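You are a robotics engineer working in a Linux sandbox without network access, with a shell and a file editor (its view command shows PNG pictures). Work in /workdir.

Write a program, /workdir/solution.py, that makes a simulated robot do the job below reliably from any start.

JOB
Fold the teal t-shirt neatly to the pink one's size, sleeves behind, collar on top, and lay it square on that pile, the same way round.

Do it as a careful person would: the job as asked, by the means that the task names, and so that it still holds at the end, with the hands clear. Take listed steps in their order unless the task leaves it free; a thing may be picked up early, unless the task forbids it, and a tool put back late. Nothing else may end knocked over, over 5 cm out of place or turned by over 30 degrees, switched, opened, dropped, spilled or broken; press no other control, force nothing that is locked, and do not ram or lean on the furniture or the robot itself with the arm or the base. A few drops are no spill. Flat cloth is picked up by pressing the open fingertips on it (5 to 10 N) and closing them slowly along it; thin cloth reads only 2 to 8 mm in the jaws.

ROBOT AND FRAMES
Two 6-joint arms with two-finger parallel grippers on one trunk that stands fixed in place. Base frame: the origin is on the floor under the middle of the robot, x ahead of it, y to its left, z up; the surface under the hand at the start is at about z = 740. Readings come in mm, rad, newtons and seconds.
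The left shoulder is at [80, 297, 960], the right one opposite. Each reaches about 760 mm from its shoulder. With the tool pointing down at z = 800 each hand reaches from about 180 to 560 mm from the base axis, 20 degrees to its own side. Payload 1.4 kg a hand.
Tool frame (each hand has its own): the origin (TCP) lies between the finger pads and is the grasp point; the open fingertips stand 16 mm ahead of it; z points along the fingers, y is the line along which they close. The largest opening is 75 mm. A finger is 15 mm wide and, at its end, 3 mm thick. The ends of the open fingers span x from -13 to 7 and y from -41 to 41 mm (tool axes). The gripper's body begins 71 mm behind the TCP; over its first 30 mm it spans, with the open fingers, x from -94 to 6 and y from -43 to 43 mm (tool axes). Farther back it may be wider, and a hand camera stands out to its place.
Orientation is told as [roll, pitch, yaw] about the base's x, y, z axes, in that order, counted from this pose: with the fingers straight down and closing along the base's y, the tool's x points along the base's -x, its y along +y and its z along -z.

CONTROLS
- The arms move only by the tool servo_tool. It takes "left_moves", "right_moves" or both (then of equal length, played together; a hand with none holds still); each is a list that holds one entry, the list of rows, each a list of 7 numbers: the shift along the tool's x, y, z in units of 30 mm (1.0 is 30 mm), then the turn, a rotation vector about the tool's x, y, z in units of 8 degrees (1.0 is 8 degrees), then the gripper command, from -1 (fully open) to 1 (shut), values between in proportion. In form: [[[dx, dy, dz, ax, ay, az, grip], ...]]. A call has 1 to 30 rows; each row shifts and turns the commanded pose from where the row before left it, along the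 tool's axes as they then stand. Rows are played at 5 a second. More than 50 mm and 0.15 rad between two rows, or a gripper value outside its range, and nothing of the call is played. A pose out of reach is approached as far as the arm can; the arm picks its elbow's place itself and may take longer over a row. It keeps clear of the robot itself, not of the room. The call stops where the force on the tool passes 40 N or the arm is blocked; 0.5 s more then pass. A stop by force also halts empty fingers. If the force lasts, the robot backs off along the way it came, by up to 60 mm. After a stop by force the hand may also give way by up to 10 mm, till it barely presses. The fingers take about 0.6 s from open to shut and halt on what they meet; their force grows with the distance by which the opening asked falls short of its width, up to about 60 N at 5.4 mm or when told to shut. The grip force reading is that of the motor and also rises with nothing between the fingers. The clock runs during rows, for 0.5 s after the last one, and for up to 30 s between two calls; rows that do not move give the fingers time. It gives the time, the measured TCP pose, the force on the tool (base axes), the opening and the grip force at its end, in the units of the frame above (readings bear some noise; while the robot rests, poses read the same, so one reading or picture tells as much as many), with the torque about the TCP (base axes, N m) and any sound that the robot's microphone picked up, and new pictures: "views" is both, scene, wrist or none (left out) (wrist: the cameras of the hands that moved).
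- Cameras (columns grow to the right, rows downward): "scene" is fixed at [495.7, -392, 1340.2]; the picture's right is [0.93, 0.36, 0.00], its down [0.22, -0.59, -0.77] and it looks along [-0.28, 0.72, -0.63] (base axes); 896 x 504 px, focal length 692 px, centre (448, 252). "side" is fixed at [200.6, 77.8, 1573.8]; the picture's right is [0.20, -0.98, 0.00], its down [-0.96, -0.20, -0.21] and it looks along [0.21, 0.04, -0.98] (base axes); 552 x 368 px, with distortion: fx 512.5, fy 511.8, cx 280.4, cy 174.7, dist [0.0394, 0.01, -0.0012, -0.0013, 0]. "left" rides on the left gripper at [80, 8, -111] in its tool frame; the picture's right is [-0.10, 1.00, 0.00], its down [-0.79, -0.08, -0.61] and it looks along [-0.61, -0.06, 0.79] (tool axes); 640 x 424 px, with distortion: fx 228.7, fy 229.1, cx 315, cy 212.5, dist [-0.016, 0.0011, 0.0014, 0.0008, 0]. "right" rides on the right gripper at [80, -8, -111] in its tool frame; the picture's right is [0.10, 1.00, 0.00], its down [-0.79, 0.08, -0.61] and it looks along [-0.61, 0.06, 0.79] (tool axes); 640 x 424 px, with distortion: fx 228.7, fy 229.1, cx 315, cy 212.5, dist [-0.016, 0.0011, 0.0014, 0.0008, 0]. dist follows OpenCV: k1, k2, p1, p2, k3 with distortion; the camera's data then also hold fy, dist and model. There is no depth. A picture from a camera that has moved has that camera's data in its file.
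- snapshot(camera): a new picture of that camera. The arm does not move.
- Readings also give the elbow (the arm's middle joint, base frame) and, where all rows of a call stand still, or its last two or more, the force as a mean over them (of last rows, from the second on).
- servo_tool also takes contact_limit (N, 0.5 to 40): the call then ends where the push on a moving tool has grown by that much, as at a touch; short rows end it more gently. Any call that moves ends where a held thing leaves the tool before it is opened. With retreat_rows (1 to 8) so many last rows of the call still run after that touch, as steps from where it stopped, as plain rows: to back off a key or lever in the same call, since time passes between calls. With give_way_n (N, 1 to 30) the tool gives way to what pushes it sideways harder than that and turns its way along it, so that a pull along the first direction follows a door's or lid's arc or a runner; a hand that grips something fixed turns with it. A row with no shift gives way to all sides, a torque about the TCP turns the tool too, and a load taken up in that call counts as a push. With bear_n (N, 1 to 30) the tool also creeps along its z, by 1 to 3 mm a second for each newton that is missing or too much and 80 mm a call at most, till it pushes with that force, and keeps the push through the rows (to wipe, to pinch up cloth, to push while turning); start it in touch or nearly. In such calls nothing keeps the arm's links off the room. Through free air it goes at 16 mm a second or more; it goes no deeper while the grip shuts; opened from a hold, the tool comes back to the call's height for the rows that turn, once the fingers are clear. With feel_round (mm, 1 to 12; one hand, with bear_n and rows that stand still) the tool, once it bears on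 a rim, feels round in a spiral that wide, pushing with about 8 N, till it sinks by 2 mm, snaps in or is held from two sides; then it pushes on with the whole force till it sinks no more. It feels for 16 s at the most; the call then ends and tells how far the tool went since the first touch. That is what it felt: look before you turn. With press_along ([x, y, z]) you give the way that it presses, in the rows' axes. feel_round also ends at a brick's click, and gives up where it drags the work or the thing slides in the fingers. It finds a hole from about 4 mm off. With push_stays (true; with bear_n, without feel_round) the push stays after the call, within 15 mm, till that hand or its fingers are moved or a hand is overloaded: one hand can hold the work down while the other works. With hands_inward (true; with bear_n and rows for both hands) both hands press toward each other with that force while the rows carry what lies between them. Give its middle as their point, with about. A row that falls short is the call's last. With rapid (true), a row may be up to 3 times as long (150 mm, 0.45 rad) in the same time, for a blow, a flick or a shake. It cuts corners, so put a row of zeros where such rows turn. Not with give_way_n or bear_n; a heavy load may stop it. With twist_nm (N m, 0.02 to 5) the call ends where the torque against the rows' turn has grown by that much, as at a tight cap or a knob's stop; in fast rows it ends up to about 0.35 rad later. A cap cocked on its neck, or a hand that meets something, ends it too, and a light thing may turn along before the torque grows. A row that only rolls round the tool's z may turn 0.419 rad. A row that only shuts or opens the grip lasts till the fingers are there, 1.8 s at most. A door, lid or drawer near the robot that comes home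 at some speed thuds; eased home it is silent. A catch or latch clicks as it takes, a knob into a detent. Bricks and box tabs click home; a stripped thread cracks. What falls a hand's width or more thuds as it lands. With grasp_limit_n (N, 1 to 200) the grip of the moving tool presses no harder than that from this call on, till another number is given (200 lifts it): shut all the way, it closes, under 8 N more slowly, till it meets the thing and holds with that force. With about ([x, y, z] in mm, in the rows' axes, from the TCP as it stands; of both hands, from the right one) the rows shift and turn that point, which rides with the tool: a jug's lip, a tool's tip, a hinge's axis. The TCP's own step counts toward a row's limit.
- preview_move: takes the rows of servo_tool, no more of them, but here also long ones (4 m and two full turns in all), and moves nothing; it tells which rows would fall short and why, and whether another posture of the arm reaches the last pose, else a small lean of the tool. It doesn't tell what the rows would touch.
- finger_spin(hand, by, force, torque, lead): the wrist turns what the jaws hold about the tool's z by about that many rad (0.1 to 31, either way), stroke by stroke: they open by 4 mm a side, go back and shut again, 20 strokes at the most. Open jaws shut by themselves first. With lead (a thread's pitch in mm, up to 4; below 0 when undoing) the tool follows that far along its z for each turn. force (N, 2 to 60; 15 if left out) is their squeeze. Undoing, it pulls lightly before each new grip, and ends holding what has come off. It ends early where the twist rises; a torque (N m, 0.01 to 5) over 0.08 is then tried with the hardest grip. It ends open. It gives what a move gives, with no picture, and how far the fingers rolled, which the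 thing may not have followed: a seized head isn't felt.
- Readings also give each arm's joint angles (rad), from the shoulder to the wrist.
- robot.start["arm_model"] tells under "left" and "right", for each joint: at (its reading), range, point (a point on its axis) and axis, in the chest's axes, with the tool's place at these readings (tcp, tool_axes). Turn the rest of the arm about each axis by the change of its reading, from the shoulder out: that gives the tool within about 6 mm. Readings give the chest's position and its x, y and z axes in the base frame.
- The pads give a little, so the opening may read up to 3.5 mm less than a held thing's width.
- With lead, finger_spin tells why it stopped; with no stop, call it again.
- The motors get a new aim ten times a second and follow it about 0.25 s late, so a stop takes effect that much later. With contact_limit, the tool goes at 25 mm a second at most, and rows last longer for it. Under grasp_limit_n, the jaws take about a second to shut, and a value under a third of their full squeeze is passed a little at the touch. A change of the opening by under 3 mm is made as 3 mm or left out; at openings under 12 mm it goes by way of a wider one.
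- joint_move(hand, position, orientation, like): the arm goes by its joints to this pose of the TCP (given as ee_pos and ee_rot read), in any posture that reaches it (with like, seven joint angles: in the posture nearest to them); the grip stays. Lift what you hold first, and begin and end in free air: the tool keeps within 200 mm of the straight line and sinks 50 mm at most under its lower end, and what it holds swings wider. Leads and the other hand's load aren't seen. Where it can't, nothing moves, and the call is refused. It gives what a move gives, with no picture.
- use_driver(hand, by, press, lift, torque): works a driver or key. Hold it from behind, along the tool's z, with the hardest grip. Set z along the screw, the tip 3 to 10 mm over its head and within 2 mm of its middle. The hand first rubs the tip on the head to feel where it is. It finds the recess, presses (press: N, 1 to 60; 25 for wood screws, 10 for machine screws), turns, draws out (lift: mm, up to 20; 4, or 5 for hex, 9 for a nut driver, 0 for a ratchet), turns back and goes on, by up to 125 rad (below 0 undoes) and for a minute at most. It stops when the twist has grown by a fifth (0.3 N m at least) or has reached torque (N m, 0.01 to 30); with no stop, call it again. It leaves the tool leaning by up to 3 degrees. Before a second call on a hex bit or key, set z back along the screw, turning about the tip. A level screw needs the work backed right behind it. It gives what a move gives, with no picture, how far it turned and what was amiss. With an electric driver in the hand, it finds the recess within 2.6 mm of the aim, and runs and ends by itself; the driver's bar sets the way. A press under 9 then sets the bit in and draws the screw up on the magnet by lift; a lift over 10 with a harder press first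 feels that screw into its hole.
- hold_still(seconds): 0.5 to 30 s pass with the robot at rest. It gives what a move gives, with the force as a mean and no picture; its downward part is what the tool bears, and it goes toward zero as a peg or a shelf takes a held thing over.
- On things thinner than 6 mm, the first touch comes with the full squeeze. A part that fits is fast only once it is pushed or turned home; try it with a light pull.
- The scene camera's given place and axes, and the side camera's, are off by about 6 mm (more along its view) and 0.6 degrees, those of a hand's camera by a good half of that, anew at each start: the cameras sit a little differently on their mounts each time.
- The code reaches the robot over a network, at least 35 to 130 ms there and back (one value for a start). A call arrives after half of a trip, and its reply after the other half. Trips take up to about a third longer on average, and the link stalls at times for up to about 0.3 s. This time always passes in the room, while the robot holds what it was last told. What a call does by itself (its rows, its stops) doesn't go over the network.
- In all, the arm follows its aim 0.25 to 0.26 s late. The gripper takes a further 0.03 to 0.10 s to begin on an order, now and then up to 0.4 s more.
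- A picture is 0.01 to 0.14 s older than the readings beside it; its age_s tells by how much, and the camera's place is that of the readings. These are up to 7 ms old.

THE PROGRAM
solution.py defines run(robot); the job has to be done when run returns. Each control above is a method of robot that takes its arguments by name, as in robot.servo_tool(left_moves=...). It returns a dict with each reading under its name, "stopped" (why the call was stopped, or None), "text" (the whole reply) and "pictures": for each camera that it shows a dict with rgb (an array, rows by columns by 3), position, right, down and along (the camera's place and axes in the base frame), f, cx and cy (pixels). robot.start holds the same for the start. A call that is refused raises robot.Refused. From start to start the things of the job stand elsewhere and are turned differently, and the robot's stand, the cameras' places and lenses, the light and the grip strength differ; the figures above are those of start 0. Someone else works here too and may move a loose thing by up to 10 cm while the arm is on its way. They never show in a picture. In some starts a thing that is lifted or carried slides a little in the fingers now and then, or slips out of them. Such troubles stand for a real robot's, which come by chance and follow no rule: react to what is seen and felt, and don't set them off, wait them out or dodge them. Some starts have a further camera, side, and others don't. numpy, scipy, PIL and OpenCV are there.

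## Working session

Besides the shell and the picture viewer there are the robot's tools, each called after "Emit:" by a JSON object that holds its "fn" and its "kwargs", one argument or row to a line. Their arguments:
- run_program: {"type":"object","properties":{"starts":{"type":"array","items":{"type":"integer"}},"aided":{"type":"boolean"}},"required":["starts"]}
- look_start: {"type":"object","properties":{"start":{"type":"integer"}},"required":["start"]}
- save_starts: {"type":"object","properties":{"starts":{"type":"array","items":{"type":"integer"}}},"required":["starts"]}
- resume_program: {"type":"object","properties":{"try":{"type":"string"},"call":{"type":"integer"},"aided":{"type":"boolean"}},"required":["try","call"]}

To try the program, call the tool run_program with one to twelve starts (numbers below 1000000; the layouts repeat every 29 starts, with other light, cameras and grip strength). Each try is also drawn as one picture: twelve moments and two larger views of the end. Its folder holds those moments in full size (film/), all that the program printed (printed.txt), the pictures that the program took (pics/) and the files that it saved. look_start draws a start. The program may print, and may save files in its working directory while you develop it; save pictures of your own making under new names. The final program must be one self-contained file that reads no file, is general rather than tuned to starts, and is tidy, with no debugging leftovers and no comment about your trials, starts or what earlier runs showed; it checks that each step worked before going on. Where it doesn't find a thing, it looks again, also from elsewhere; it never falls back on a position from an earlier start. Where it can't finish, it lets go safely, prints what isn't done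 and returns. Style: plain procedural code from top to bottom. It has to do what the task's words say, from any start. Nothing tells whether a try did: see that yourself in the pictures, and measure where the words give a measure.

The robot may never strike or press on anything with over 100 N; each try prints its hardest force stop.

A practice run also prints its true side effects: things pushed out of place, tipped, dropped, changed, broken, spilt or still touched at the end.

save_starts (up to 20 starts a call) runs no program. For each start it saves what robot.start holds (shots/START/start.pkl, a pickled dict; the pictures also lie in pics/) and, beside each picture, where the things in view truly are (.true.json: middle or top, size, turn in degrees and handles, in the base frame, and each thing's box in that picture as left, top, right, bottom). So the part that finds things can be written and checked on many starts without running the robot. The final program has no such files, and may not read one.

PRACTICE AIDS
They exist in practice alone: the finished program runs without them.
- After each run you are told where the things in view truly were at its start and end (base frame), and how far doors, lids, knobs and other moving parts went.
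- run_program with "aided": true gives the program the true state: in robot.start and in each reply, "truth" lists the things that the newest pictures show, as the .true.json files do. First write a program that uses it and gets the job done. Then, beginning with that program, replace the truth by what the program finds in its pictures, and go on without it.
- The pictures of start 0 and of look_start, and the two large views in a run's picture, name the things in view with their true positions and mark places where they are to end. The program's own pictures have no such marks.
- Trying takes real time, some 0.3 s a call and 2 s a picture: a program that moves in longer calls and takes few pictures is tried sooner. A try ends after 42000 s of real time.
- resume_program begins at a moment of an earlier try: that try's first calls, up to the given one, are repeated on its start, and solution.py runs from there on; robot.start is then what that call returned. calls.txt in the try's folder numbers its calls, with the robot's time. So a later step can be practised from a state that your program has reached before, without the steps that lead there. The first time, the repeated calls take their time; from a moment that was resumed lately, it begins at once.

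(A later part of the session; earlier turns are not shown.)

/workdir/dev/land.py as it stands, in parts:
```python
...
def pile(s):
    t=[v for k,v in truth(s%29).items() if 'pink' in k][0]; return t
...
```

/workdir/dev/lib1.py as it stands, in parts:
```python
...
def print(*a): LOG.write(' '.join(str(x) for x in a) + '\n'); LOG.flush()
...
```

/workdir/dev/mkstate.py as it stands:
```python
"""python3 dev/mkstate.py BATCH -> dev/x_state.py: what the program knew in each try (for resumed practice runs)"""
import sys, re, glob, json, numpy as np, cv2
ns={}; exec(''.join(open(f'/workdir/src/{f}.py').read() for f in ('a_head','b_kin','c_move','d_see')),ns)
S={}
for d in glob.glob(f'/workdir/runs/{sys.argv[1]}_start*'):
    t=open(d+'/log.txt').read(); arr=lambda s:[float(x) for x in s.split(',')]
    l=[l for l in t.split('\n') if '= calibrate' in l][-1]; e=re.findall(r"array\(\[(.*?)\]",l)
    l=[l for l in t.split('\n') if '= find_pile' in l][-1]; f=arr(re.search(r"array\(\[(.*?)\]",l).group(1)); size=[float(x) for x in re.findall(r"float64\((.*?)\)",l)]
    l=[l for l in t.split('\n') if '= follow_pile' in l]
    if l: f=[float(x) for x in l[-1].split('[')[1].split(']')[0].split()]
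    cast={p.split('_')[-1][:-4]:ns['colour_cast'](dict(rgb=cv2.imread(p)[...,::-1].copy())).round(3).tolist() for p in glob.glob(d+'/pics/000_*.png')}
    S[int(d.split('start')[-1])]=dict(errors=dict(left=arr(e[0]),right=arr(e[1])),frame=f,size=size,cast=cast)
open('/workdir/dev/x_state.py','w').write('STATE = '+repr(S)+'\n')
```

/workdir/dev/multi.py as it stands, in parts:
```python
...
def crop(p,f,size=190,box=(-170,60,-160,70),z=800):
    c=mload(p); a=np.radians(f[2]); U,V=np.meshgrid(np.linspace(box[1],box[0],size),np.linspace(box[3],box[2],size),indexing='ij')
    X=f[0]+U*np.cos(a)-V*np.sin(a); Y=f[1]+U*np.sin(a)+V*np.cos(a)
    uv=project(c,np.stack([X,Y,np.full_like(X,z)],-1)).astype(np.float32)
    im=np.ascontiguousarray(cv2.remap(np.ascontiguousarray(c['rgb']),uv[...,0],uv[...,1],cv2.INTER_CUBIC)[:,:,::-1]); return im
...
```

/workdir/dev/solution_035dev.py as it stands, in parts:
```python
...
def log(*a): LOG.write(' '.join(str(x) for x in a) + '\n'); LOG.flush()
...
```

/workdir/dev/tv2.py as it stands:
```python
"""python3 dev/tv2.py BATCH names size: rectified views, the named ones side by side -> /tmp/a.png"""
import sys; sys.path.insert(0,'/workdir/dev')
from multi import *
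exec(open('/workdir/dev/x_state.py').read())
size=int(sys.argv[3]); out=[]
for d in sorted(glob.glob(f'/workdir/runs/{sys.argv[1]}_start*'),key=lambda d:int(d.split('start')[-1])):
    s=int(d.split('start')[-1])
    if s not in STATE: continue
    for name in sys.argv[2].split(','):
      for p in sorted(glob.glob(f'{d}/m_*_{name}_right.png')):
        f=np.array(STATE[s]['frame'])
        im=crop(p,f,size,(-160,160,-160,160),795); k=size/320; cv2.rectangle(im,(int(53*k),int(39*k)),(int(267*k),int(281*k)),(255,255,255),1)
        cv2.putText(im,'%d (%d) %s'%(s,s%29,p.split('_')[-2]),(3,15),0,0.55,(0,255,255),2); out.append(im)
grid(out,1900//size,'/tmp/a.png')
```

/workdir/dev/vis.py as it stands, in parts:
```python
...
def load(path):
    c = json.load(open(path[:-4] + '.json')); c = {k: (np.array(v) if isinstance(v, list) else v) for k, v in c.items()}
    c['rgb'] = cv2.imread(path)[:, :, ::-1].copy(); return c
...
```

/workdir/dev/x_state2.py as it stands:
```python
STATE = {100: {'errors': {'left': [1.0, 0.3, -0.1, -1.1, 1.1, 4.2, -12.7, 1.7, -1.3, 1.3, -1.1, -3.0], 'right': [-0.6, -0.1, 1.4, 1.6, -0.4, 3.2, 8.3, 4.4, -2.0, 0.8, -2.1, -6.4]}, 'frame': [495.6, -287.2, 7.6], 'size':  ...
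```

View /tmp/a.png

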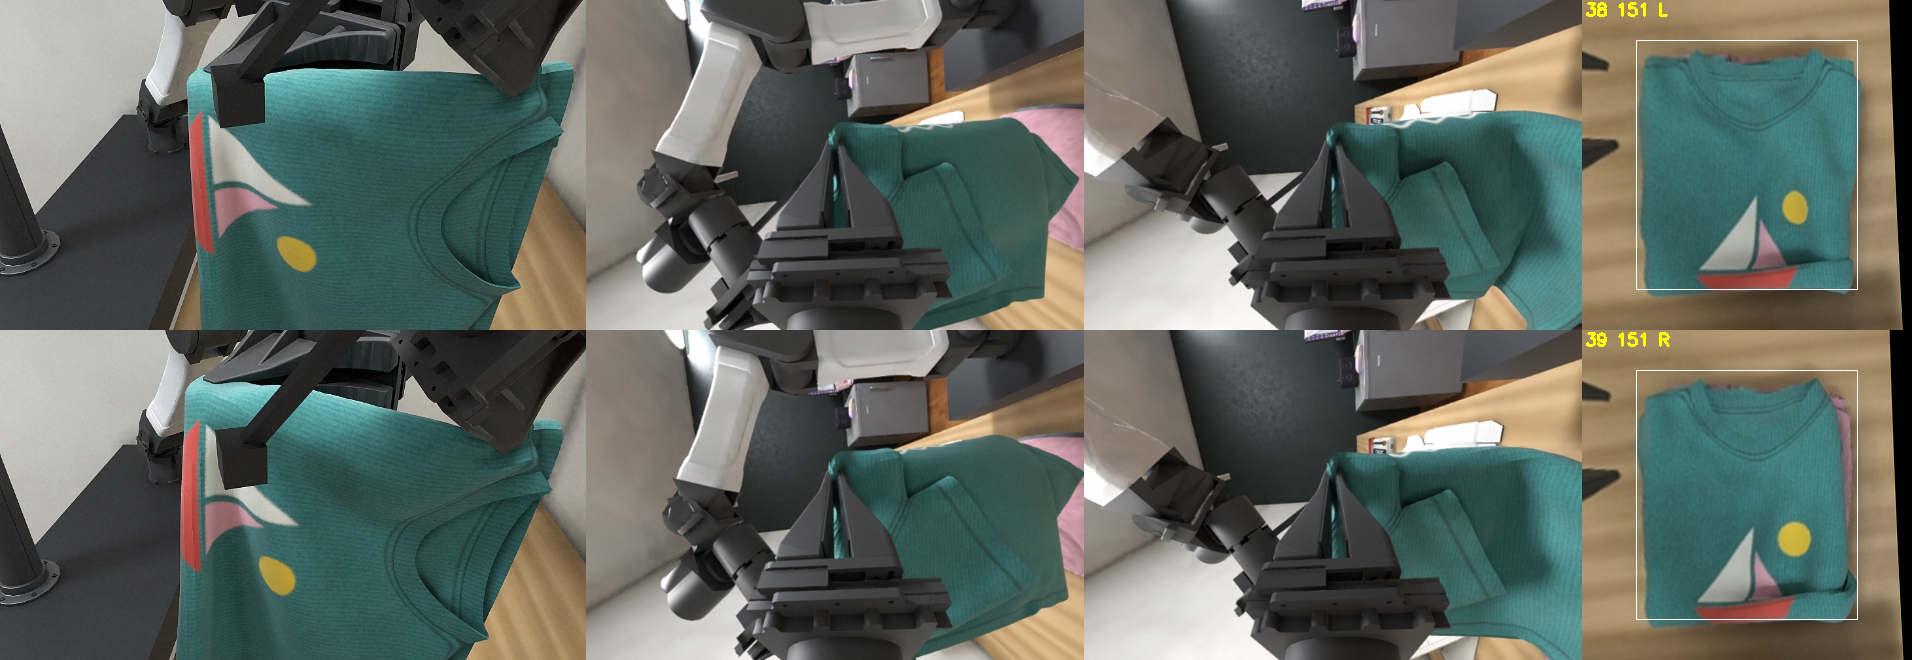

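```bash
cd /workdir; python3 dev/mkstate.py 035; python3 dev/tv2.py 035 'i?' 316; for s in 147 154 156; do grep -h 'find_halved (\|grips\|match take_side \|take_side {\|inspect [ie]\|widest' runs/035_start$s/log.txt | cut -c1-150; echo; done
```

```text
  grips {'left': array([480.5, 288.9, -84.2,   0. ]), 'right': array([465.6, -19.4,  66.9,   1. ])}
  = find_halved (array([268.9, -12.6,   5. ]), array([498.1,  19.1,   8. ])) 
  grips {'left': array([262.3,  97.1,  -3. ,   4. ])}
  = find_halved (array([267.9, -12.4,   5.6]), array([497.6,  19.4,   8. ])) 
  grips {'left': array([260.1,  97.1,  -2.4,   4. ])}
  = find_halved (array([267.7, -11.7,   5.5]), array([497.2,  14.8,   6.6])) 
  grips {'left': array([260.1,  97.9,  -2.5,   4. ])}
    match take_side frame [506.5  16.6   5. ] moved [ 10.9 -12.1   2.3] lean [-0. -0.  0.] met 0.97 559
  grips {'right': array([469.9, 115.3,  30.5,  24. ])}
  = take_side {'left': np.float64(-112.53047499181235), 'right': np.float64(92.96863991173561)} 
  = widest_swing -53.0 [-30, -30, -30, -30, -30, -18, -20, -6, -4] trim [0. 0. 0.]
  = widest_swing -53.0 [-30, -30, -30, -30, -30, -18, -20, -6, -4] trim [0. 0. 0.]
  = inspect i1 [1.26, 1.57, 0.81, 0.39, 0.05, 0.07] [-18.9 -20.3  -9.6]
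  grips {'right': array([ 432.1, -240.9,   31. ,    0. ])}
  = widest_swing -48.0 [-30, -30, -30, -30, -30, -20, -22, -10, -6] trim [-11.4  15.3   4.6]
  = inspect i2 [1.16, 1.38, 0.75, 0.38, 0.18, 0.07] [-12.6 -12.4  -8.7]
  grips {'right': array([ 434. , -244.5,   31. ,    0. ])}
  = widest_swing -43.0 [-30, -30, -30, -30, -30, -24, -26, -12, -6] trim [-18.9  22.    8.3]
  = inspect end [0.78, 0.93, 0.54, 0.17, 0.01, 0.1] [ -5.2 -18.2 -16.9]

  grips {'left': array([472.6, 287.2, -76.1,   0. ]), 'right': array([499.7, -20.4,  74.8,   6. ])}
  = find_halved (array([299.2,  11. ,  -0.1]), array([516. ,  34.2,   6. ])) 
  grips {'left': array([302.5, 121.6,  -8.1,   4. ])}
    match take_side frame [524.3  56.9  -3.4] moved [ 9.8  8.8 -5.4] lean [-0. -0.  0.] met 0.61 512
  grips {'right': array([487.8, 150.9,  24.9,  30. ])}
  = take_side {'left': np.float64(-105.39273665915455), 'right': np.float64(77.25830004129641)} 
  = widest_swing -87.0 [-18, -20, -24, -26, -22, -10, -10, 0, 0] trim [0. 0. 0.]
  = widest_swing -87.0 [-18, -20, -24, -26, -22, -10, -10, 0, 0] trim [0. 0. 0.]
  = inspect i1 [0.65, 0.87, 0.61, 0.56, 0.03, 0.33] [21.9 -1.1 -3.4]
  = inspect end [0.51, 0.77, 0.37, 0.35, 0.04, 0.12] [19.1  2.4 -1.4]

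  grips {'left': array([453.6, 310.6, -81. ,   0. ]), 'right': array([451.4,   3.9,  69.9,   0. ])}
  = find_halved (array([298.2,   8.7,   0.6]), array([524.8,  16.5,   2. ])) 
  grips {'left': array([300.2, 118.1,  -7.4,   4. ])}
    match take_side frame [521.2  26.3   1.1] moved [-3.1 -4.2  3.1] lean [-0. -0.  0.] met 0.94 507
  grips {'right': array([493.3, 127.4,  25.6,  30. ])}
  = take_side {'left': np.float64(-110.34302412041522), 'right': np.float64(77.9865735146342)} 
  = widest_swing -87.0 [-30, -30, -30, -30, -30, -14, -16, 0, 0] trim [0. 0. 0.]
  = widest_swing -87.0 [-30, -30, -30, -30, -30, -14, -16, 0, 0] trim [0. 0. 0.]
  = inspect i1 [0.84, 0.91, 0.8, 0.43, 0.01, 0.1] [-15.3 -11.8  -4.8]
  = inspect end [0.89, 0.9, 0.8, 0.51, 0.4, 0.1] [-15.4  -7.6   0.2]
```

View /tmp/a.png

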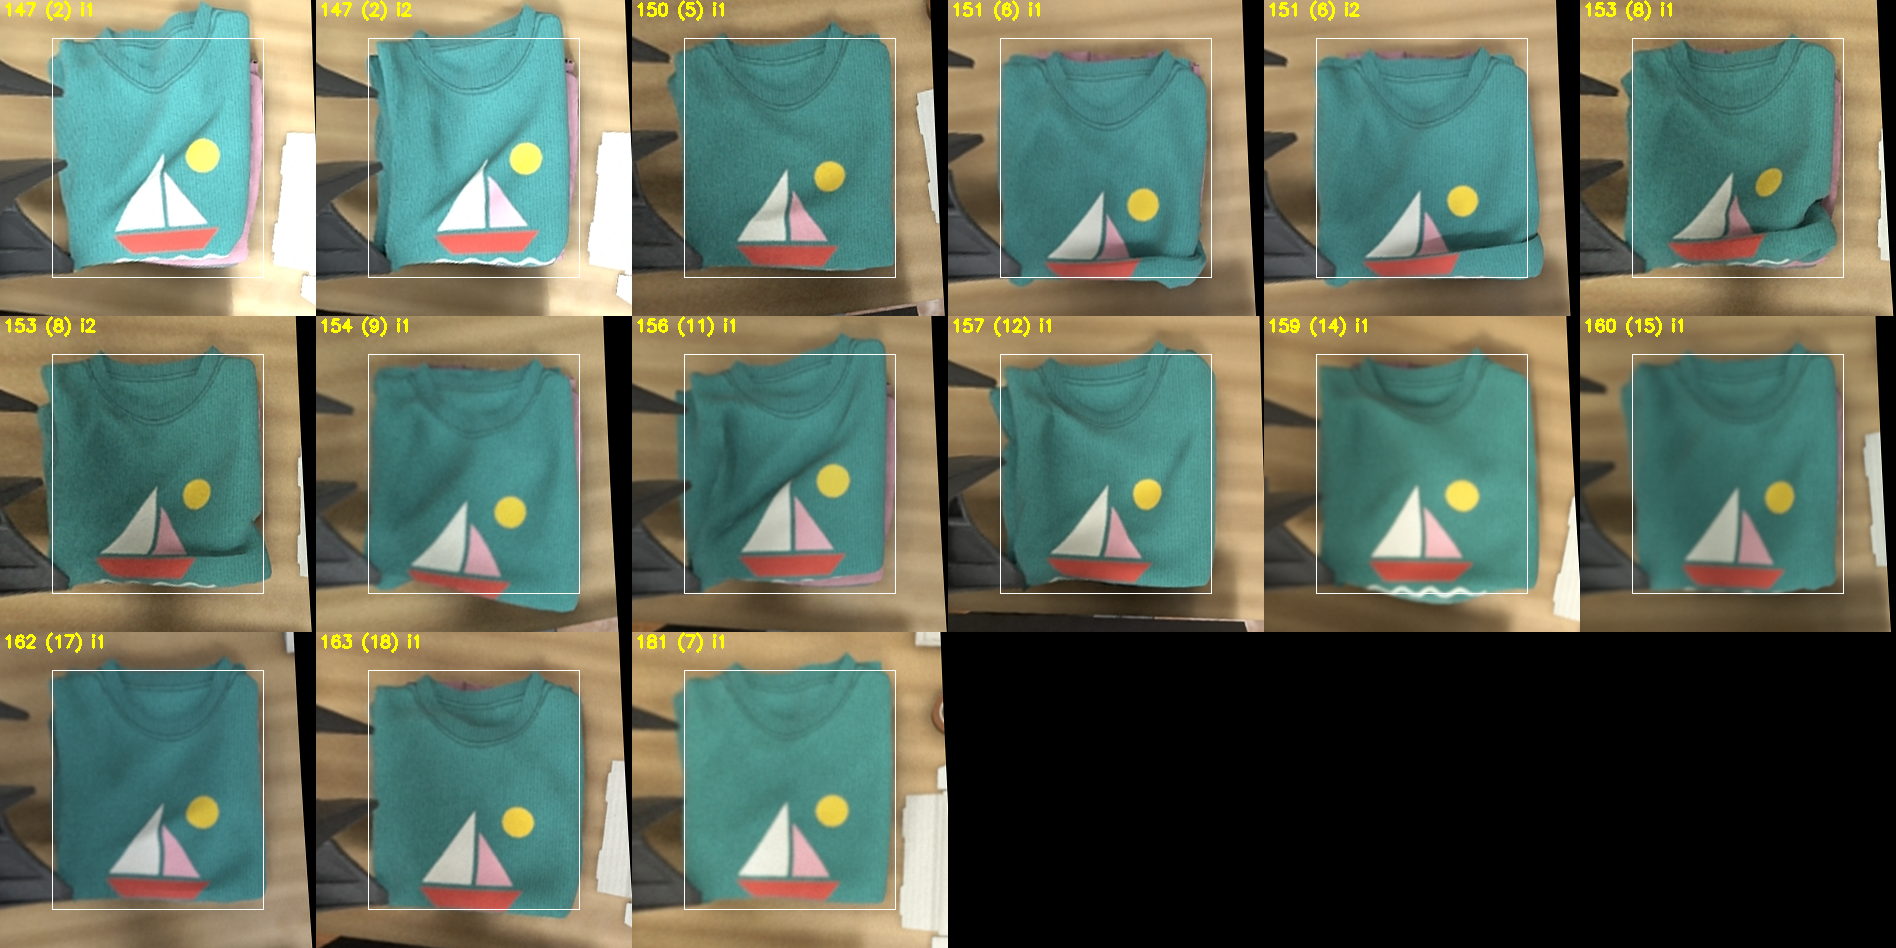

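```bash
cd /workdir; cat > /tmp/reg.py <<'E'
import re,glob,numpy as np
np.set_printoptions(precision=2,suppress=True,linewidth=200)
rows=[]
arr=lambda s:np.array([float(x) for x in s.replace(',',' ').split()])
for d in sorted(glob.glob('/workdir/runs/03[2-5]_start*')):
    try:
        L=open(d+'/log.txt').read().split('\n'); i=[i for i,l in enumerate(L) if 'lay_on_pile/hang' in l][0]; pre=L[:i]
        last=lambda k,LL=pre:[l for l in LL if k in l][-1]
        A=lambda l:[arr(x) for x in re.findall(r"array\(\[(.*?)\]",l)]
        cr,nk=A(last('= find_halved')); pile=A(last('= find_pile'))[0]; gl=A(last("grips {'left'"))[0]; gr=A(last("grips {'right'"))[0]
        m=last('match take_side '); fr,mv=[arr(x) for x in re.findall(r'\[(.*?)\]',m)[:2]]; met=float(m.split('met ')[1].split()[0])
        ins=[l for l in L if 'inspect i1' in l][0]; sh,off=[arr(x) for x in re.findall(r'\[(.*?)\]',ins)]
        w=[l for l in L if 'widest' in l][0]; sw=float(w.split()[2]); tl=arr(re.findall(r'\[(.*?)\]',w)[0])
        pl=arr(re.findall(r'\[(.*?)\]',[l for l in pre if 'pinch/set_fingers' in l and ' l [' in l][-1])[0]); pr=arr(re.findall(r'\[(.*?)\]',[l for l in pre if 'pinch/set_fingers' in l and ' r [' in l][-1])[0])
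        wl=float([l for l in pre if 'pinch/set_fingers' in l and ' l [' in l][-1].split(' w ')[1].split()[0]); wr=float([l for l in pre if 'pinch/set_fingers' in l and ' r [' in l][-1].split(' w ')[1].split()[0])
        e=A(last('= calibrate'))
        ang=np.degrees(np.arctan2(*(pr-pl)[1::-1]))
        k0=[l for l in L[i+2:] if 'lay_on_pile  ' in l][:6]; P=[arr(re.findall(r'\[(.*?)\]',l)[0]) for l in k0]
        c,s=np.cos(np.radians(pile[2])),np.sin(np.radians(pile[2])); W=lambda p:np.array([c*(p[0]-pile[0])+s*(p[1]-pile[1]),-s*(p[0]-pile[0])+c*(p[1]-pile[1]),p[2]])
        P=[W(p) for p in P]
        f=dict(s=int(d.split('start')[1]),off=off[0],nr=off[1],fr=off[2],pleat=min(sh[5],2),px=pile[0],py=pile[1],ph=pile[2],sw=sw,tl=tl[:5].mean(),nk=nk[2]-cr[2],nv=np.degrees(np.arctan2(*(nk-cr)[1::-1]))-cr[2],
               ang=ang-cr[2],ln=np.linalg.norm((nk-cr)[:2]),sp=np.linalg.norm((pr-pl)[:2]),met=met,mu=mv[0],mv=mv[1],mh=fr[2]-cr[2],dl=(pl-gl[:3])[0],dlv=(pl-gl[:3])[1],dr=(pr-gr[:3])[0],drv=(pr-gr[:3])[1],wl=wl,wr=wr,
               hu0=(P[0][0]+P[1][0])/2,hs0=P[1][0]-P[0][0],hz0=P[1][2]-P[0][2],hv0=P[1][1]-P[0][1],hu1=(P[2][0]+P[3][0])/2,hs1=P[3][0]-P[2][0],hz1=P[3][2]-P[2][2],hv1=P[3][1]-P[2][1],hu2=(P[4][0]+P[5][0])/2,cx=cr[0],ch=cr[2])
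        f['slack']=f['sp']-f['hs0']
        rows.append(f)
    except Exception as x: print(d,repr(x))
K=list(rows[0]); M=np.array([[r[k] for k in K] for r in rows])
for name,sel in (('all',M[:,0]>0),('34/35',M[:,0]>144)):
  for t in ('off','pleat'):
    X=M[sel]; c=np.array([np.corrcoef(X[:,K.index(t)],X[:,j])[0,1] for j in range(len(K))]); o=np.argsort(-abs(c))[1:9]
    print(name,t,len(X),' '.join('%s %.2f'%(K[j],c[j]) for j in o))
show='s off nr fr pleat px py ph sw nk nv ang mh ln sp met mu mv slack hu0 hu1 hu2 hz0 hv1'.split()
print(' '.join('%6s'%k for k in show))
for r in sorted(rows,key=lambda r:r['off']): print(' '.join('%6.1f'%r[k] for k in show))
E
python3 /tmp/reg.py
```

```text
/workdir/runs/032_start90 IndexError('list index out of range')
all off 47 ang 0.59 hu1 -0.49 hu0 -0.48 hu2 -0.48 hs1 -0.39 nv 0.39 nk 0.39 ch -0.36
all pleat 47 ang 0.50 ln -0.49 hu0 -0.49 hs1 -0.47 hs0 -0.47 hu2 -0.43 sp -0.41 mh 0.37
34/35 off 24 ang 0.69 mv 0.66 hu2 -0.64 hu0 -0.56 hz1 -0.55 wl 0.54 hs0 -0.51 hs1 -0.51
34/35 pleat 24 hz0 -0.38 py 0.29 hs0 -0.27 dr 0.26 ln -0.25 cx 0.24 ang 0.24 mv 0.23
     s    off     nr     fr  pleat     px     py     ph     sw     nk     nv    ang     mh     ln     sp    met     mu     mv  slack    hu0    hu1    hu2    hz0    hv1
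 113.0  -20.9   -3.0   -0.6    0.2  359.9 -343.6   15.1  -84.0    0.8    0.8    4.1    2.1  220.1  176.5    0.6   16.2   39.2   -2.2   -6.2   -0.4  -17.5   -2.4   -4.5
 147.0  -18.9  -20.3   -9.6    0.1  346.3 -349.3    6.0  -53.0    1.1    1.1   -1.6   -0.5  231.0  212.3    1.0   10.9  -12.1    9.0   -2.9   -1.6  -10.2   -3.3   -6.2
 107.0  -15.9  -25.6  -19.7    0.1  443.9 -345.1    5.8  -64.0    0.4    0.4    1.4   -2.9  228.7  188.4    0.9    5.4   -9.4    0.7   -7.1   -3.6  -13.2   -4.3   -7.0
 156.0  -15.3  -11.8   -4.8    0.1  371.8 -288.5    3.7  -87.0    1.4    1.4    0.2    0.5  226.7  193.9    0.9   -3.1   -4.2    4.3   -8.9   -9.2  -14.8   -2.7   -4.0
 153.0  -12.5   -9.4   -4.6    1.8  402.3 -272.6    1.0  -87.0    1.7    1.7    1.7   -4.4  227.0  196.5    1.0    0.3   -2.0    5.9   -8.5   -8.7  -13.0   -4.4   -6.9
 145.0  -12.0   -7.8   -2.5    0.2  338.3 -331.0    2.1  -84.0    1.8    1.8    2.2   -1.4  225.8  196.9    0.9    4.5   -1.9   -0.8   -6.8   -6.3  -12.2   -6.8   -5.1
  96.0   -9.0  -14.3   -5.2    0.2  385.2 -298.6  -11.0  -84.0    1.8    1.8    1.9    1.2  228.6  197.1    0.8   10.3   -9.1    7.1   -7.1   -9.6  -11.4   -8.2   -5.6
  92.0   -8.1    8.6    7.4    0.7  337.2 -324.6   -8.4  -84.0    0.5    0.5    0.6   -0.1  223.9  196.1    0.6   16.1   -9.2    7.8   -7.9   -7.9  -13.3   -3.6   -5.3
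 181.0   -5.8  -10.3   -1.0    0.1  396.0 -354.0    2.7  -85.0    1.5    1.5   -0.3   -4.2  225.5  201.1    0.8    5.3   -7.4    7.6   -7.1   -4.2  -12.0   -2.7   -7.0
 162.0   -5.5    1.2    0.4    0.4  439.0 -317.6   -9.7  -87.0    4.4    4.4    4.7   -2.6  224.3  187.2    0.7    8.8   -8.2    0.7   -8.1   -8.6  -12.3   -6.9   -2.2
 150.0   -5.3   -2.7   -0.1    0.2  331.8 -331.6   -7.8  -87.0    1.5    1.5    2.3   -3.8  222.7  200.1    0.8    6.0   -4.8    0.9   -7.1   -7.9  -12.8   -8.9   -9.6
 136.0   -5.2   -1.4    3.6    0.9  435.2 -352.5    4.7  -58.0    4.3    4.3    9.1    1.5  216.1  172.2    0.7   27.1   33.6   -2.0  -11.4   -7.4  -16.4   -3.5   -5.9
 138.0   -5.2    0.1   -6.7    2.0  336.4 -341.0   10.5  -58.0    4.5    4.6    8.5    3.6  216.2  171.7    0.6   15.5   65.6   -3.0  -10.7   -5.9  -18.7   -5.8   -4.1
 101.0   -4.0  -13.4   -0.8    2.0  377.6 -314.0   11.1  -84.0    3.7    3.7    2.4   -2.3  221.5  177.3    1.0    1.7  -11.4   -5.7   -7.3   -2.6  -15.3   -1.0    0.9
 100.0   -3.9  -21.7   -7.6    0.1  495.6 -287.2    7.6  -78.0    2.0    1.9    5.9    2.4  231.7  179.4    0.9    3.1    9.0   -6.1  -12.9  -10.6  -18.0   -3.0   -8.3
  99.0   -3.9   -1.1    3.4    0.7  312.1 -299.8    2.8  -84.0    0.8    0.8    3.4    0.9  222.6  193.3    0.6   13.3   -3.7    3.7   -8.4   -5.8  -16.6   -7.4   -6.1
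 166.0   -3.1   -2.5    4.6    0.7  391.4 -345.6   13.4  -76.0    0.3    0.3    1.6   -5.2  223.1  192.9    0.5   -0.4   -7.3    3.4   -6.2   -7.3  -15.0   -6.3   -3.0
 114.0   -2.8  -20.2  -10.9    0.2  457.2 -311.1    2.6  -76.0    3.6    3.5    4.4   -2.5  226.7  193.4    0.8    8.9   -9.3    5.6   -7.6   -5.8  -10.6  -10.9   -3.5
 165.0   -2.6   -1.4    0.3    0.1  443.3 -345.9    5.3  -66.0    0.3    0.3    2.0   -4.6  230.5  197.8    0.6   -6.5    5.1    4.3   -7.5   -7.2  -13.9   -1.5   -5.9
 157.0   -2.1    2.2    7.7    0.3  299.3 -296.8    1.2  -87.0    1.1    1.1    2.1   -2.1  228.0  198.2    0.9   -0.5    0.2    6.2   -8.5   -7.3  -14.8   -3.1   -4.6
 152.0   -1.8   -9.6   -5.2    0.3  379.7 -358.3    1.8  -84.0    0.9    0.9    3.1   -4.1  221.4  193.7    0.7    9.5   -0.7    7.0   -5.5    4.5  -10.2   -7.4    2.4
 142.0   -1.4    1.6    1.1    0.2  361.6 -339.6   15.2  -72.0    3.6    3.6    8.4   -0.1  214.7  172.3    0.5   22.9   27.1   -1.6  -10.5   -5.6  -18.5   -3.4   -5.5
 149.0   -0.7   -4.7   -0.4    0.1  385.3 -304.0   -5.3  -84.0    1.9    1.9    2.0   -3.7  228.3  204.4    0.8    3.8   -4.9    9.3   -8.0   -6.4  -12.6   -0.2   -3.4
 160.0   -0.6   -8.2   -2.8    0.1  364.3 -292.6   -5.5  -87.0    0.8    0.8    3.0   -3.8  230.1  200.8    0.8   -0.2   -0.5   10.4   -9.9   -8.1  -12.2   -9.9   -2.9
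 143.0   -0.5  -14.9  -14.0    0.2  466.7 -302.6    3.1  -78.0    3.7    3.6    4.1   -1.6  226.8  191.6    0.7   11.7   -8.7    4.6  -10.2   -9.5  -15.5   -3.6   -6.0
 161.0    0.7   -2.0    6.0    0.4  306.6 -327.0    2.4  -80.0    0.8    0.8    3.5   -2.6  225.6  202.0    0.9    2.1    0.2    7.5   -8.0   -7.1  -15.7   -4.4   -4.6
 123.0    1.8    0.8   -0.0    0.7  394.0 -358.1    2.5  -84.0   -0.3   -0.3    3.1    3.4  219.2  188.1    0.6    3.1   -7.8   12.4  -15.5  -18.2  -21.4   -5.6   -3.4
 148.0    1.9    8.9    6.1    0.1  380.3 -305.3   -8.7  -84.0    2.7    2.7    3.3   -3.3  225.9  194.5    0.7    0.7   -1.8    6.1   -7.7   -7.9  -13.0   -0.5   -5.5
 133.0    4.8   -7.9   -6.5    0.8  433.0 -320.2  -10.4  -84.0    2.7    2.7    6.5    4.0  218.1  171.3    0.6   18.1   38.7   -5.5   -9.8  -11.3  -12.7   -6.5   -8.6
 170.0    5.6  -13.2   -7.4    0.2  442.7 -342.4   -6.2  -84.0    2.7    2.7    5.0   -0.9  224.9  197.8    0.6    6.2   12.8    9.2  -11.2   -8.1  -15.7   -1.7   -8.7
 119.0    5.7  -10.6   -1.4    2.0  384.3 -315.3   -8.7  -84.0    2.8    2.8    8.5   -0.5  217.2  187.0    0.6   13.0    7.0   -2.7  -23.2  -10.9  -15.3   -6.0   -8.9
 155.0    6.0  -15.8   -2.8    0.2  404.6 -333.4   10.1  -84.0    2.9    3.0    4.4   -4.5  219.4  191.3    0.6   12.6   -0.4    6.4   -7.5   -5.7  -15.9   -5.1   -4.2
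 128.0    6.3   -0.6   -1.2    1.1  303.8 -296.4    1.3  -84.0    3.9    3.9    9.1    5.4  216.6  175.2    0.6   21.7   71.5   -0.9  -12.6   -7.3  -20.0   -5.5   -4.8
 146.0    6.7  -11.4   -0.7    0.1  323.4 -352.7    2.0  -56.0    0.6    0.6    1.9   -3.4  227.7  199.4    0.6    1.5    7.7    3.8   -6.6   -8.5  -14.3   -6.4   -4.2
 159.0    8.1    8.3    8.4    0.3  373.3 -310.1   11.4  -87.0    0.5    0.5    2.0   -4.2  226.7  200.9    0.8    2.4    1.5    2.8   -8.8   -6.9  -13.7   -3.3   -4.3
 106.0    9.7    9.6   12.5    0.3  330.7 -276.8   -7.6  -84.0    0.2    0.2    2.9   -1.7  224.2  195.1    0.6   12.7    3.1    6.3   -8.4   -7.9  -12.4   -5.3   -4.7
 117.0    9.7   -4.9   -2.9    2.0  322.6 -351.1    1.2  -56.0    0.3    0.3    6.6    0.7  217.1  191.5    0.5   16.1   12.6    8.8   -9.6  -13.1  -17.2   -3.4   -2.2
 163.0   10.3    2.2    7.2    0.3  392.8 -283.6    7.0  -87.0    1.8    1.8    3.0   -3.5  226.9  198.8    1.0   -0.2   -0.9    5.7  -11.4   -8.1  -14.5   -7.7   -5.9
 158.0   10.7   -2.4    2.0    0.2  489.4 -287.3    6.6  -84.0    1.8    1.7    2.6   -2.0  238.2  200.6    1.0   -9.8    0.4    8.6  -14.0  -12.7  -18.3   -1.1   -7.4
 151.0   12.6   -7.3   -1.4    1.6  361.2 -307.1   -8.1  -87.0    2.7    2.7    6.0   -1.6  220.6  196.3    0.6   10.7   13.3   10.4   -9.2   -7.4  -15.2  -11.8   -6.7
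 109.0   14.5  -14.3   -3.8    0.3  338.4 -340.4   11.5  -64.0    3.2    3.2    8.9    0.8  221.5  193.8    0.6   14.5    7.8    5.4   -6.8   -7.7  -15.2   -1.0   -4.8
  88.0   15.3   -5.7  -12.1    0.7  327.5 -358.8    3.2  -58.0    1.3    1.3    3.4   -4.0  229.4  182.1    1.0   -2.7   -5.2   -7.1   -7.2   -3.9  -15.4   -7.4   -2.1
 118.0   16.3  -20.1   -2.5    0.2  341.6 -348.1    5.7  -62.0    4.4    4.5    9.1    2.3  215.0  175.5    0.6   23.1   60.9    2.2  -10.8   -8.4  -17.8  -10.7   -3.9
 141.0   17.6  -19.2   -3.3    1.6  444.5 -346.0   -5.6  -84.0    4.5    4.5    8.2    0.6  217.6  177.1    0.6   28.8   49.2    0.0  -12.4  -10.7  -16.8    1.1   -5.8
 173.0   19.6    9.3    7.7    0.2  456.2 -265.8    0.6  -84.0    1.8    1.7    2.5   -2.9  228.4  193.8    1.0   -5.6    1.3    8.3  -10.9  -13.4  -17.4   -1.6   -7.6
 154.0   21.9   -1.1   -3.4    0.3  393.4 -295.4  -11.2  -87.0    6.1    6.2    8.1   -3.3  218.0  189.2    0.6    9.8    8.8    6.6   -8.3   -7.6  -15.0   -4.0   -5.7
 129.0   30.0  -12.3   -1.1    2.0  491.1 -289.4    7.1  -78.0    5.3    5.2   17.2    6.4  221.0  184.1    0.5    0.0   14.9   20.5  -23.3  -19.4  -28.2    1.0   -7.0
```

```bash
cd /workdir; cat >> /tmp/reg.py <<'E'
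import sys; sys.path.insert(0,'/workdir/dev')
from multi import crop
import cv2
exec(open('/workdir/dev/x_state2.py').read())
for r in rows:
    st=STATE[r['s']]; p=glob.glob('/workdir/runs/%s/m_*_i1_right.png'%st['tr'])[0]
    im=crop(p,np.array(st['frame']),340,(-170,170,-170,170),795).astype(float)+6; c=np.array(st['cast']['right'])
    tr=np.log(im[...,2]/im[...,1]); m=(tr<np.percentile(tr[100:240,100:240],60)+0.28).astype(np.uint8)
    m[105:250,90:250]=1
    n,lab=cv2.connectedComponents(cv2.morphologyEx(m,cv2.MORPH_OPEN,np.ones((3,3)))); m=lab==lab[170,170]
    yy,xx=np.nonzero(m); u=170-yy; v=170-xx
    e=lambda a,b,at:a[abs(b-at)<10].max()
    r.update(fL=e(u,v,72),fR=e(u,v,-72),nL=-e(-u,v,72),nR=-e(-u,v,-72),rN=-e(-v,u,-80),rF=-e(-v,u,80),lF=e(v,u,70),lN=e(v,u,-50))
    r['sn']=r['nR']-r['nL']; r['sf']=r['fR']-r['fL']; r['skew']=(r['sn']+r['sf'])/2; r['mid']=(r['fL']+r['fR']+r['nL']+r['nR'])/4; r['d']=r['ang']-r['nk']; r['rs']=r['rF']-r['rN']; r['ls']=r['lF']-r['lN']
import pickle; pickle.dump(rows,open('/tmp/rows.pkl','wb'))
E
python3 /tmp/reg.py >/dev/null; cat > /tmp/reg2.py <<'E'
import pickle,numpy as np
rows=pickle.load(open('/tmp/rows.pkl','rb')); K=list(rows[0]); M=np.array([[r[k] for k in K] for r in rows],float)
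show='s skew sn sf mid fL nL rs ls pleat nk ang d mv met mu ln sp ph sw hv1 hz1'.split()
print(' '.join('%6s'%k for k in show))
for r in sorted(rows,key=lambda r:r['skew']):
    if r['s']>144 or r['s']<115: print(' '.join('%6.1f'%r[k] for k in show))
for name,sel in (('32,34,35',(M[:,0]>144)|(M[:,0]<115)),('34/35',M[:,0]>144)):
  for t in ('skew','sn','sf','mid','rs','ls'):
    X=M[sel]; c=np.array([np.corrcoef(X[:,K.index(t)],X[:,j])[0,1] if K[j] not in 'off nr fr skew sn sf mid fL fR nL nR rN rF lF lN rs ls'.split() else 0 for j in range(len(K))]); o=np.argsort(-abs(c))[:7]
    print(name,t,'%.1f sd %.1f'%(X[:,K.index(t)].mean(),X[:,K.index(t)].std()),' '.join('%s %.2f'%(K[j],c[j]) for j in o))
E
python3 /tmp/reg2.py
```

```text
     s   skew     sn     sf    mid     fL     nL     rs     ls  pleat     nk    ang      d     mv    met     mu     ln     sp     ph     sw    hv1    hz1
 154.0   -8.0  -23.0    7.0   -7.5  107.0 -114.0    8.0   -6.0    0.3    6.1    8.1    2.0    8.8    0.6    9.8  218.0  189.2  -11.2  -87.0   -5.7   -7.5
 109.0   -6.0  -19.0    7.0   -6.0  108.0 -114.0   -6.0    3.0    0.3    3.2    8.9    5.7    7.8    0.6   14.5  221.5  193.8   11.5  -64.0   -4.8   -6.5
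 114.0   -3.5   -6.0   -1.0    7.8  128.0 -109.0   -6.0   -8.0    0.2    3.6    4.4    0.8   -9.3    0.8    8.9  226.7  193.4    2.6  -76.0   -3.5    3.5
 173.0   -3.0  -19.0   13.0   -8.5  102.0 -116.0    8.0    2.0    0.2    1.8    2.5    0.7    1.3    1.0   -5.6  228.4  193.8    0.6  -84.0   -7.6   -9.7
 155.0   -2.5  -16.0   11.0   -0.8  111.0 -110.0   -9.0   -8.0    0.2    2.9    4.4    1.5   -0.4    0.6   12.6  219.4  191.3   10.1  -84.0   -4.2   -4.2
 106.0   -2.0  -18.0   14.0    0.5  112.0 -109.0    3.0    7.0    0.3    0.2    2.9    2.7    3.1    0.6   12.7  224.2  195.1   -7.6  -84.0   -4.7   -4.4
  96.0   -2.0    0.0   -4.0   11.5  133.0 -108.0   -5.0    2.0    0.2    1.8    1.9    0.1   -9.1    0.8   10.3  228.6  197.1  -11.0  -84.0   -5.6   -7.9
 161.0   -2.0   -9.0    5.0    0.5  113.0 -110.0   -4.0   18.0    0.4    0.8    3.5    2.7    0.2    0.9    2.1  225.6  202.0    2.4  -80.0   -4.6   -3.8
 150.0   -2.0   -4.0    0.0    7.0  124.0 -108.0    4.0   16.0    0.2    1.5    2.3    0.8   -4.8    0.8    6.0  222.7  200.1   -7.8  -87.0   -9.6    0.6
 152.0    0.0  -19.0   19.0   12.5  113.0  -88.0    7.0    6.0    0.3    0.9    3.1    2.2   -0.7    0.7    9.5  221.4  193.7    1.8  -84.0    2.4    0.2
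  92.0    0.5   -1.0    2.0   10.8  129.0 -108.0    8.0    6.0    0.7    0.5    0.6    0.1   -9.2    0.6   16.1  223.9  196.1   -8.4  -84.0   -5.3   -1.6
 151.0    0.5   -4.0    5.0  -11.8  102.0 -126.0   -3.0    1.0    1.6    2.7    6.0    3.3   13.3    0.6   10.7  220.6  196.3   -8.1  -87.0   -6.7   -4.0
 163.0    1.0  -11.0   13.0   -4.5  106.0 -116.0    1.0    2.0    0.3    1.8    3.0    1.2   -0.9    1.0   -0.2  226.9  198.8    7.0  -87.0   -5.9   -8.6
 148.0    2.0    0.0    4.0   -1.5  114.0 -119.0   10.0    8.0    0.1    2.7    3.3    0.6   -1.8    0.7    0.7  225.9  194.5   -8.7  -84.0   -5.5   -5.0
 149.0    2.0   -1.0    5.0   -1.0  112.0 -116.0    1.0    4.0    0.1    1.9    2.0    0.1   -4.9    0.8    3.8  228.3  204.4   -5.3  -84.0   -3.4   -3.9
 159.0    2.0   -6.0   10.0   -1.0  108.0 -112.0    7.0    2.0    0.3    0.5    2.0    1.5    1.5    0.8    2.4  226.7  200.9   11.4  -87.0   -4.3   -0.4
 166.0    2.5   -6.0   11.0    3.2  113.0 -109.0   -3.0   -3.0    0.7    0.3    1.6    1.3   -7.3    0.5   -0.4  223.1  192.9   13.4  -76.0   -3.0   -0.3
  88.0    3.0   -1.0    7.0   -3.5  111.0 -121.0   18.0    8.0    0.7    1.3    3.4    2.1   -5.2    1.0   -2.7  229.4  182.1    3.2  -58.0   -2.1   -9.2
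 153.0    4.0    4.0    4.0    5.0  114.0 -108.0    1.0    3.0    1.8    1.7    1.7    0.0   -2.0    1.0    0.3  227.0  196.5    1.0  -87.0   -6.9   -1.7
 101.0    4.5   -4.0   13.0    3.2  112.0 -110.0   -8.0    1.0    2.0    3.7    2.4   -1.3  -11.4    1.0    1.7  221.5  177.3   11.1  -84.0    0.9   -4.9
 170.0    4.5    0.0    9.0   -3.2  111.0 -122.0   -1.0    3.0    0.2    2.7    5.0    2.3   12.8    0.6    6.2  224.9  197.8   -6.2  -84.0   -8.7   -3.4
 146.0    5.0    4.0    6.0   -2.0  112.0 -121.0  -11.0   -1.0    0.1    0.6    1.9    1.3    7.7    0.6    1.5  227.7  199.4    2.0  -56.0   -4.2   -4.6
 162.0    5.0   -3.0   13.0    8.0  120.0 -109.0    8.0    4.0    0.4    4.4    4.7    0.3   -8.2    0.7    8.8  224.3  187.2   -9.7  -87.0   -2.2   -3.9
 181.0    5.0   -2.0   12.0    7.0  120.0 -111.0   -3.0    7.0    0.1    1.5   -0.3   -1.8   -7.4    0.8    5.3  225.5  201.1    2.7  -85.0   -7.0   -2.6
 158.0    6.0   -3.0   15.0   -8.5  101.0 -124.0    2.0    6.0    0.2    1.8    2.6    0.8    0.4    1.0   -9.8  238.2  200.6    6.6  -84.0   -7.4   -6.3
 100.0    6.5   -1.0   14.0    5.2  112.0 -108.0   -9.0   10.0    0.1    2.0    5.9    3.9    9.0    0.9    3.1  231.7  179.4    7.6  -78.0   -8.3   -6.7
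 145.0    6.5    2.0   11.0   10.8  122.0 -107.0    1.0    7.0    0.2    1.8    2.2    0.4   -1.9    0.9    4.5  225.8  196.9    2.1  -84.0   -5.1   -4.7
 157.0    7.0   -2.0   16.0    2.0  110.0 -113.0   -1.0   13.0    0.3    1.1    2.1    1.0    0.2    0.9   -0.5  228.0  198.2    1.2  -87.0   -4.6   -7.4
 160.0    8.5   -1.0   18.0    2.8  112.0 -115.0   -2.0   14.0    0.1    0.8    3.0    2.2   -0.5    0.8   -0.2  230.1  200.8   -5.5  -87.0   -2.9   -9.2
  99.0    9.0    3.0   15.0    3.5  113.0 -115.0    0.0    6.0    0.7    0.8    3.4    2.6   -3.7    0.6   13.3  222.6  193.3    2.8  -84.0   -6.1  -10.5
 165.0   11.5    8.0   15.0    0.2  109.0 -120.0    4.0    1.0    0.1    0.3    2.0    1.7    5.1    0.6   -6.5  230.5  197.8    5.3  -66.0   -5.9   -5.3
 113.0   14.5   10.0   19.0   14.2  119.0 -105.0    3.0   10.0    0.2    0.8    4.1    3.3   39.2    0.6   16.2  220.1  176.5   15.1  -84.0   -4.5   -8.6
 147.0   21.5   13.0   30.0   15.2  120.0 -111.0   -7.0   12.0    0.1    1.1   -1.6   -2.7  -12.1    1.0   10.9  231.0  212.3    6.0  -53.0   -6.2   -1.9
 156.0   22.0   12.0   32.0    7.0  104.0 -112.0   -3.0    7.0    0.1    1.4    0.2   -1.2   -4.2    0.9   -3.1  226.7  193.9    3.7  -87.0   -4.0   -0.2
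 107.0   28.0   25.0   31.0   11.0  111.0 -117.0    2.0    4.0    0.1    0.4    1.4    1.0   -9.4    0.9    5.4  228.7  188.4    5.8  -64.0   -7.0   -8.7
32,34,35 skew 4.3 sd 7.6 ang -0.52 cx -0.46 nv -0.42 nk -0.42 ln 0.37 d -0.33 sw 0.32
32,34,35 sn -2.8 sd 9.9 ang -0.53 nv -0.41 ln 0.40 nk -0.40 cx -0.39 d -0.36 sw 0.33
32,34,35 sf 11.5 sd 8.2 ph 0.41 wl -0.39 cx -0.39 ang -0.32 hu1 0.30 nk -0.29 nv -0.29
32,34,35 mid 2.5 sd 6.9 hu0 0.55 hu2 0.52 hu1 0.52 ang -0.49 ch 0.43 d -0.39 cx -0.37
32,34,35 rs 0.4 sd 6.3 wl 0.56 hv0 0.49 ph -0.32 mh -0.27 dr -0.24 sw -0.15 hz1 -0.15
32,34,35 ls 4.8 sd 5.9 nv -0.45 nk -0.45 cx -0.44 px -0.40 ch 0.38 hs0 0.35 hs1 0.34
34/35 skew 4.1 sd 6.7 wl -0.71 ang -0.68 d -0.60 hs1 0.55 mh 0.54 ln 0.54 cx -0.53
34/35 sn -3.6 sd 9.0 ang -0.62 hs1 0.62 hs0 0.57 ln 0.52 d -0.51 sp 0.49 wl -0.48
34/35 sf 11.8 sd 7.5 wl -0.70 mh 0.48 ang -0.48 cx -0.47 d -0.47 ph 0.37 mv -0.36
34/35 mid 1.3 sd 6.8 hu2 0.79 mv -0.70 hu0 0.70 hu1 0.62 ang -0.58 ch 0.58 d -0.56
34/35 rs 0.6 sd 5.5 hv0 0.64 sw -0.47 sp -0.39 px 0.38 ph -0.38 tl 0.38 wl 0.37
34/35 ls 4.9 sd 6.3 sp 0.53 hs0 0.52 met 0.50 hs1 0.49 px -0.47 cx -0.43 ang -0.39
```

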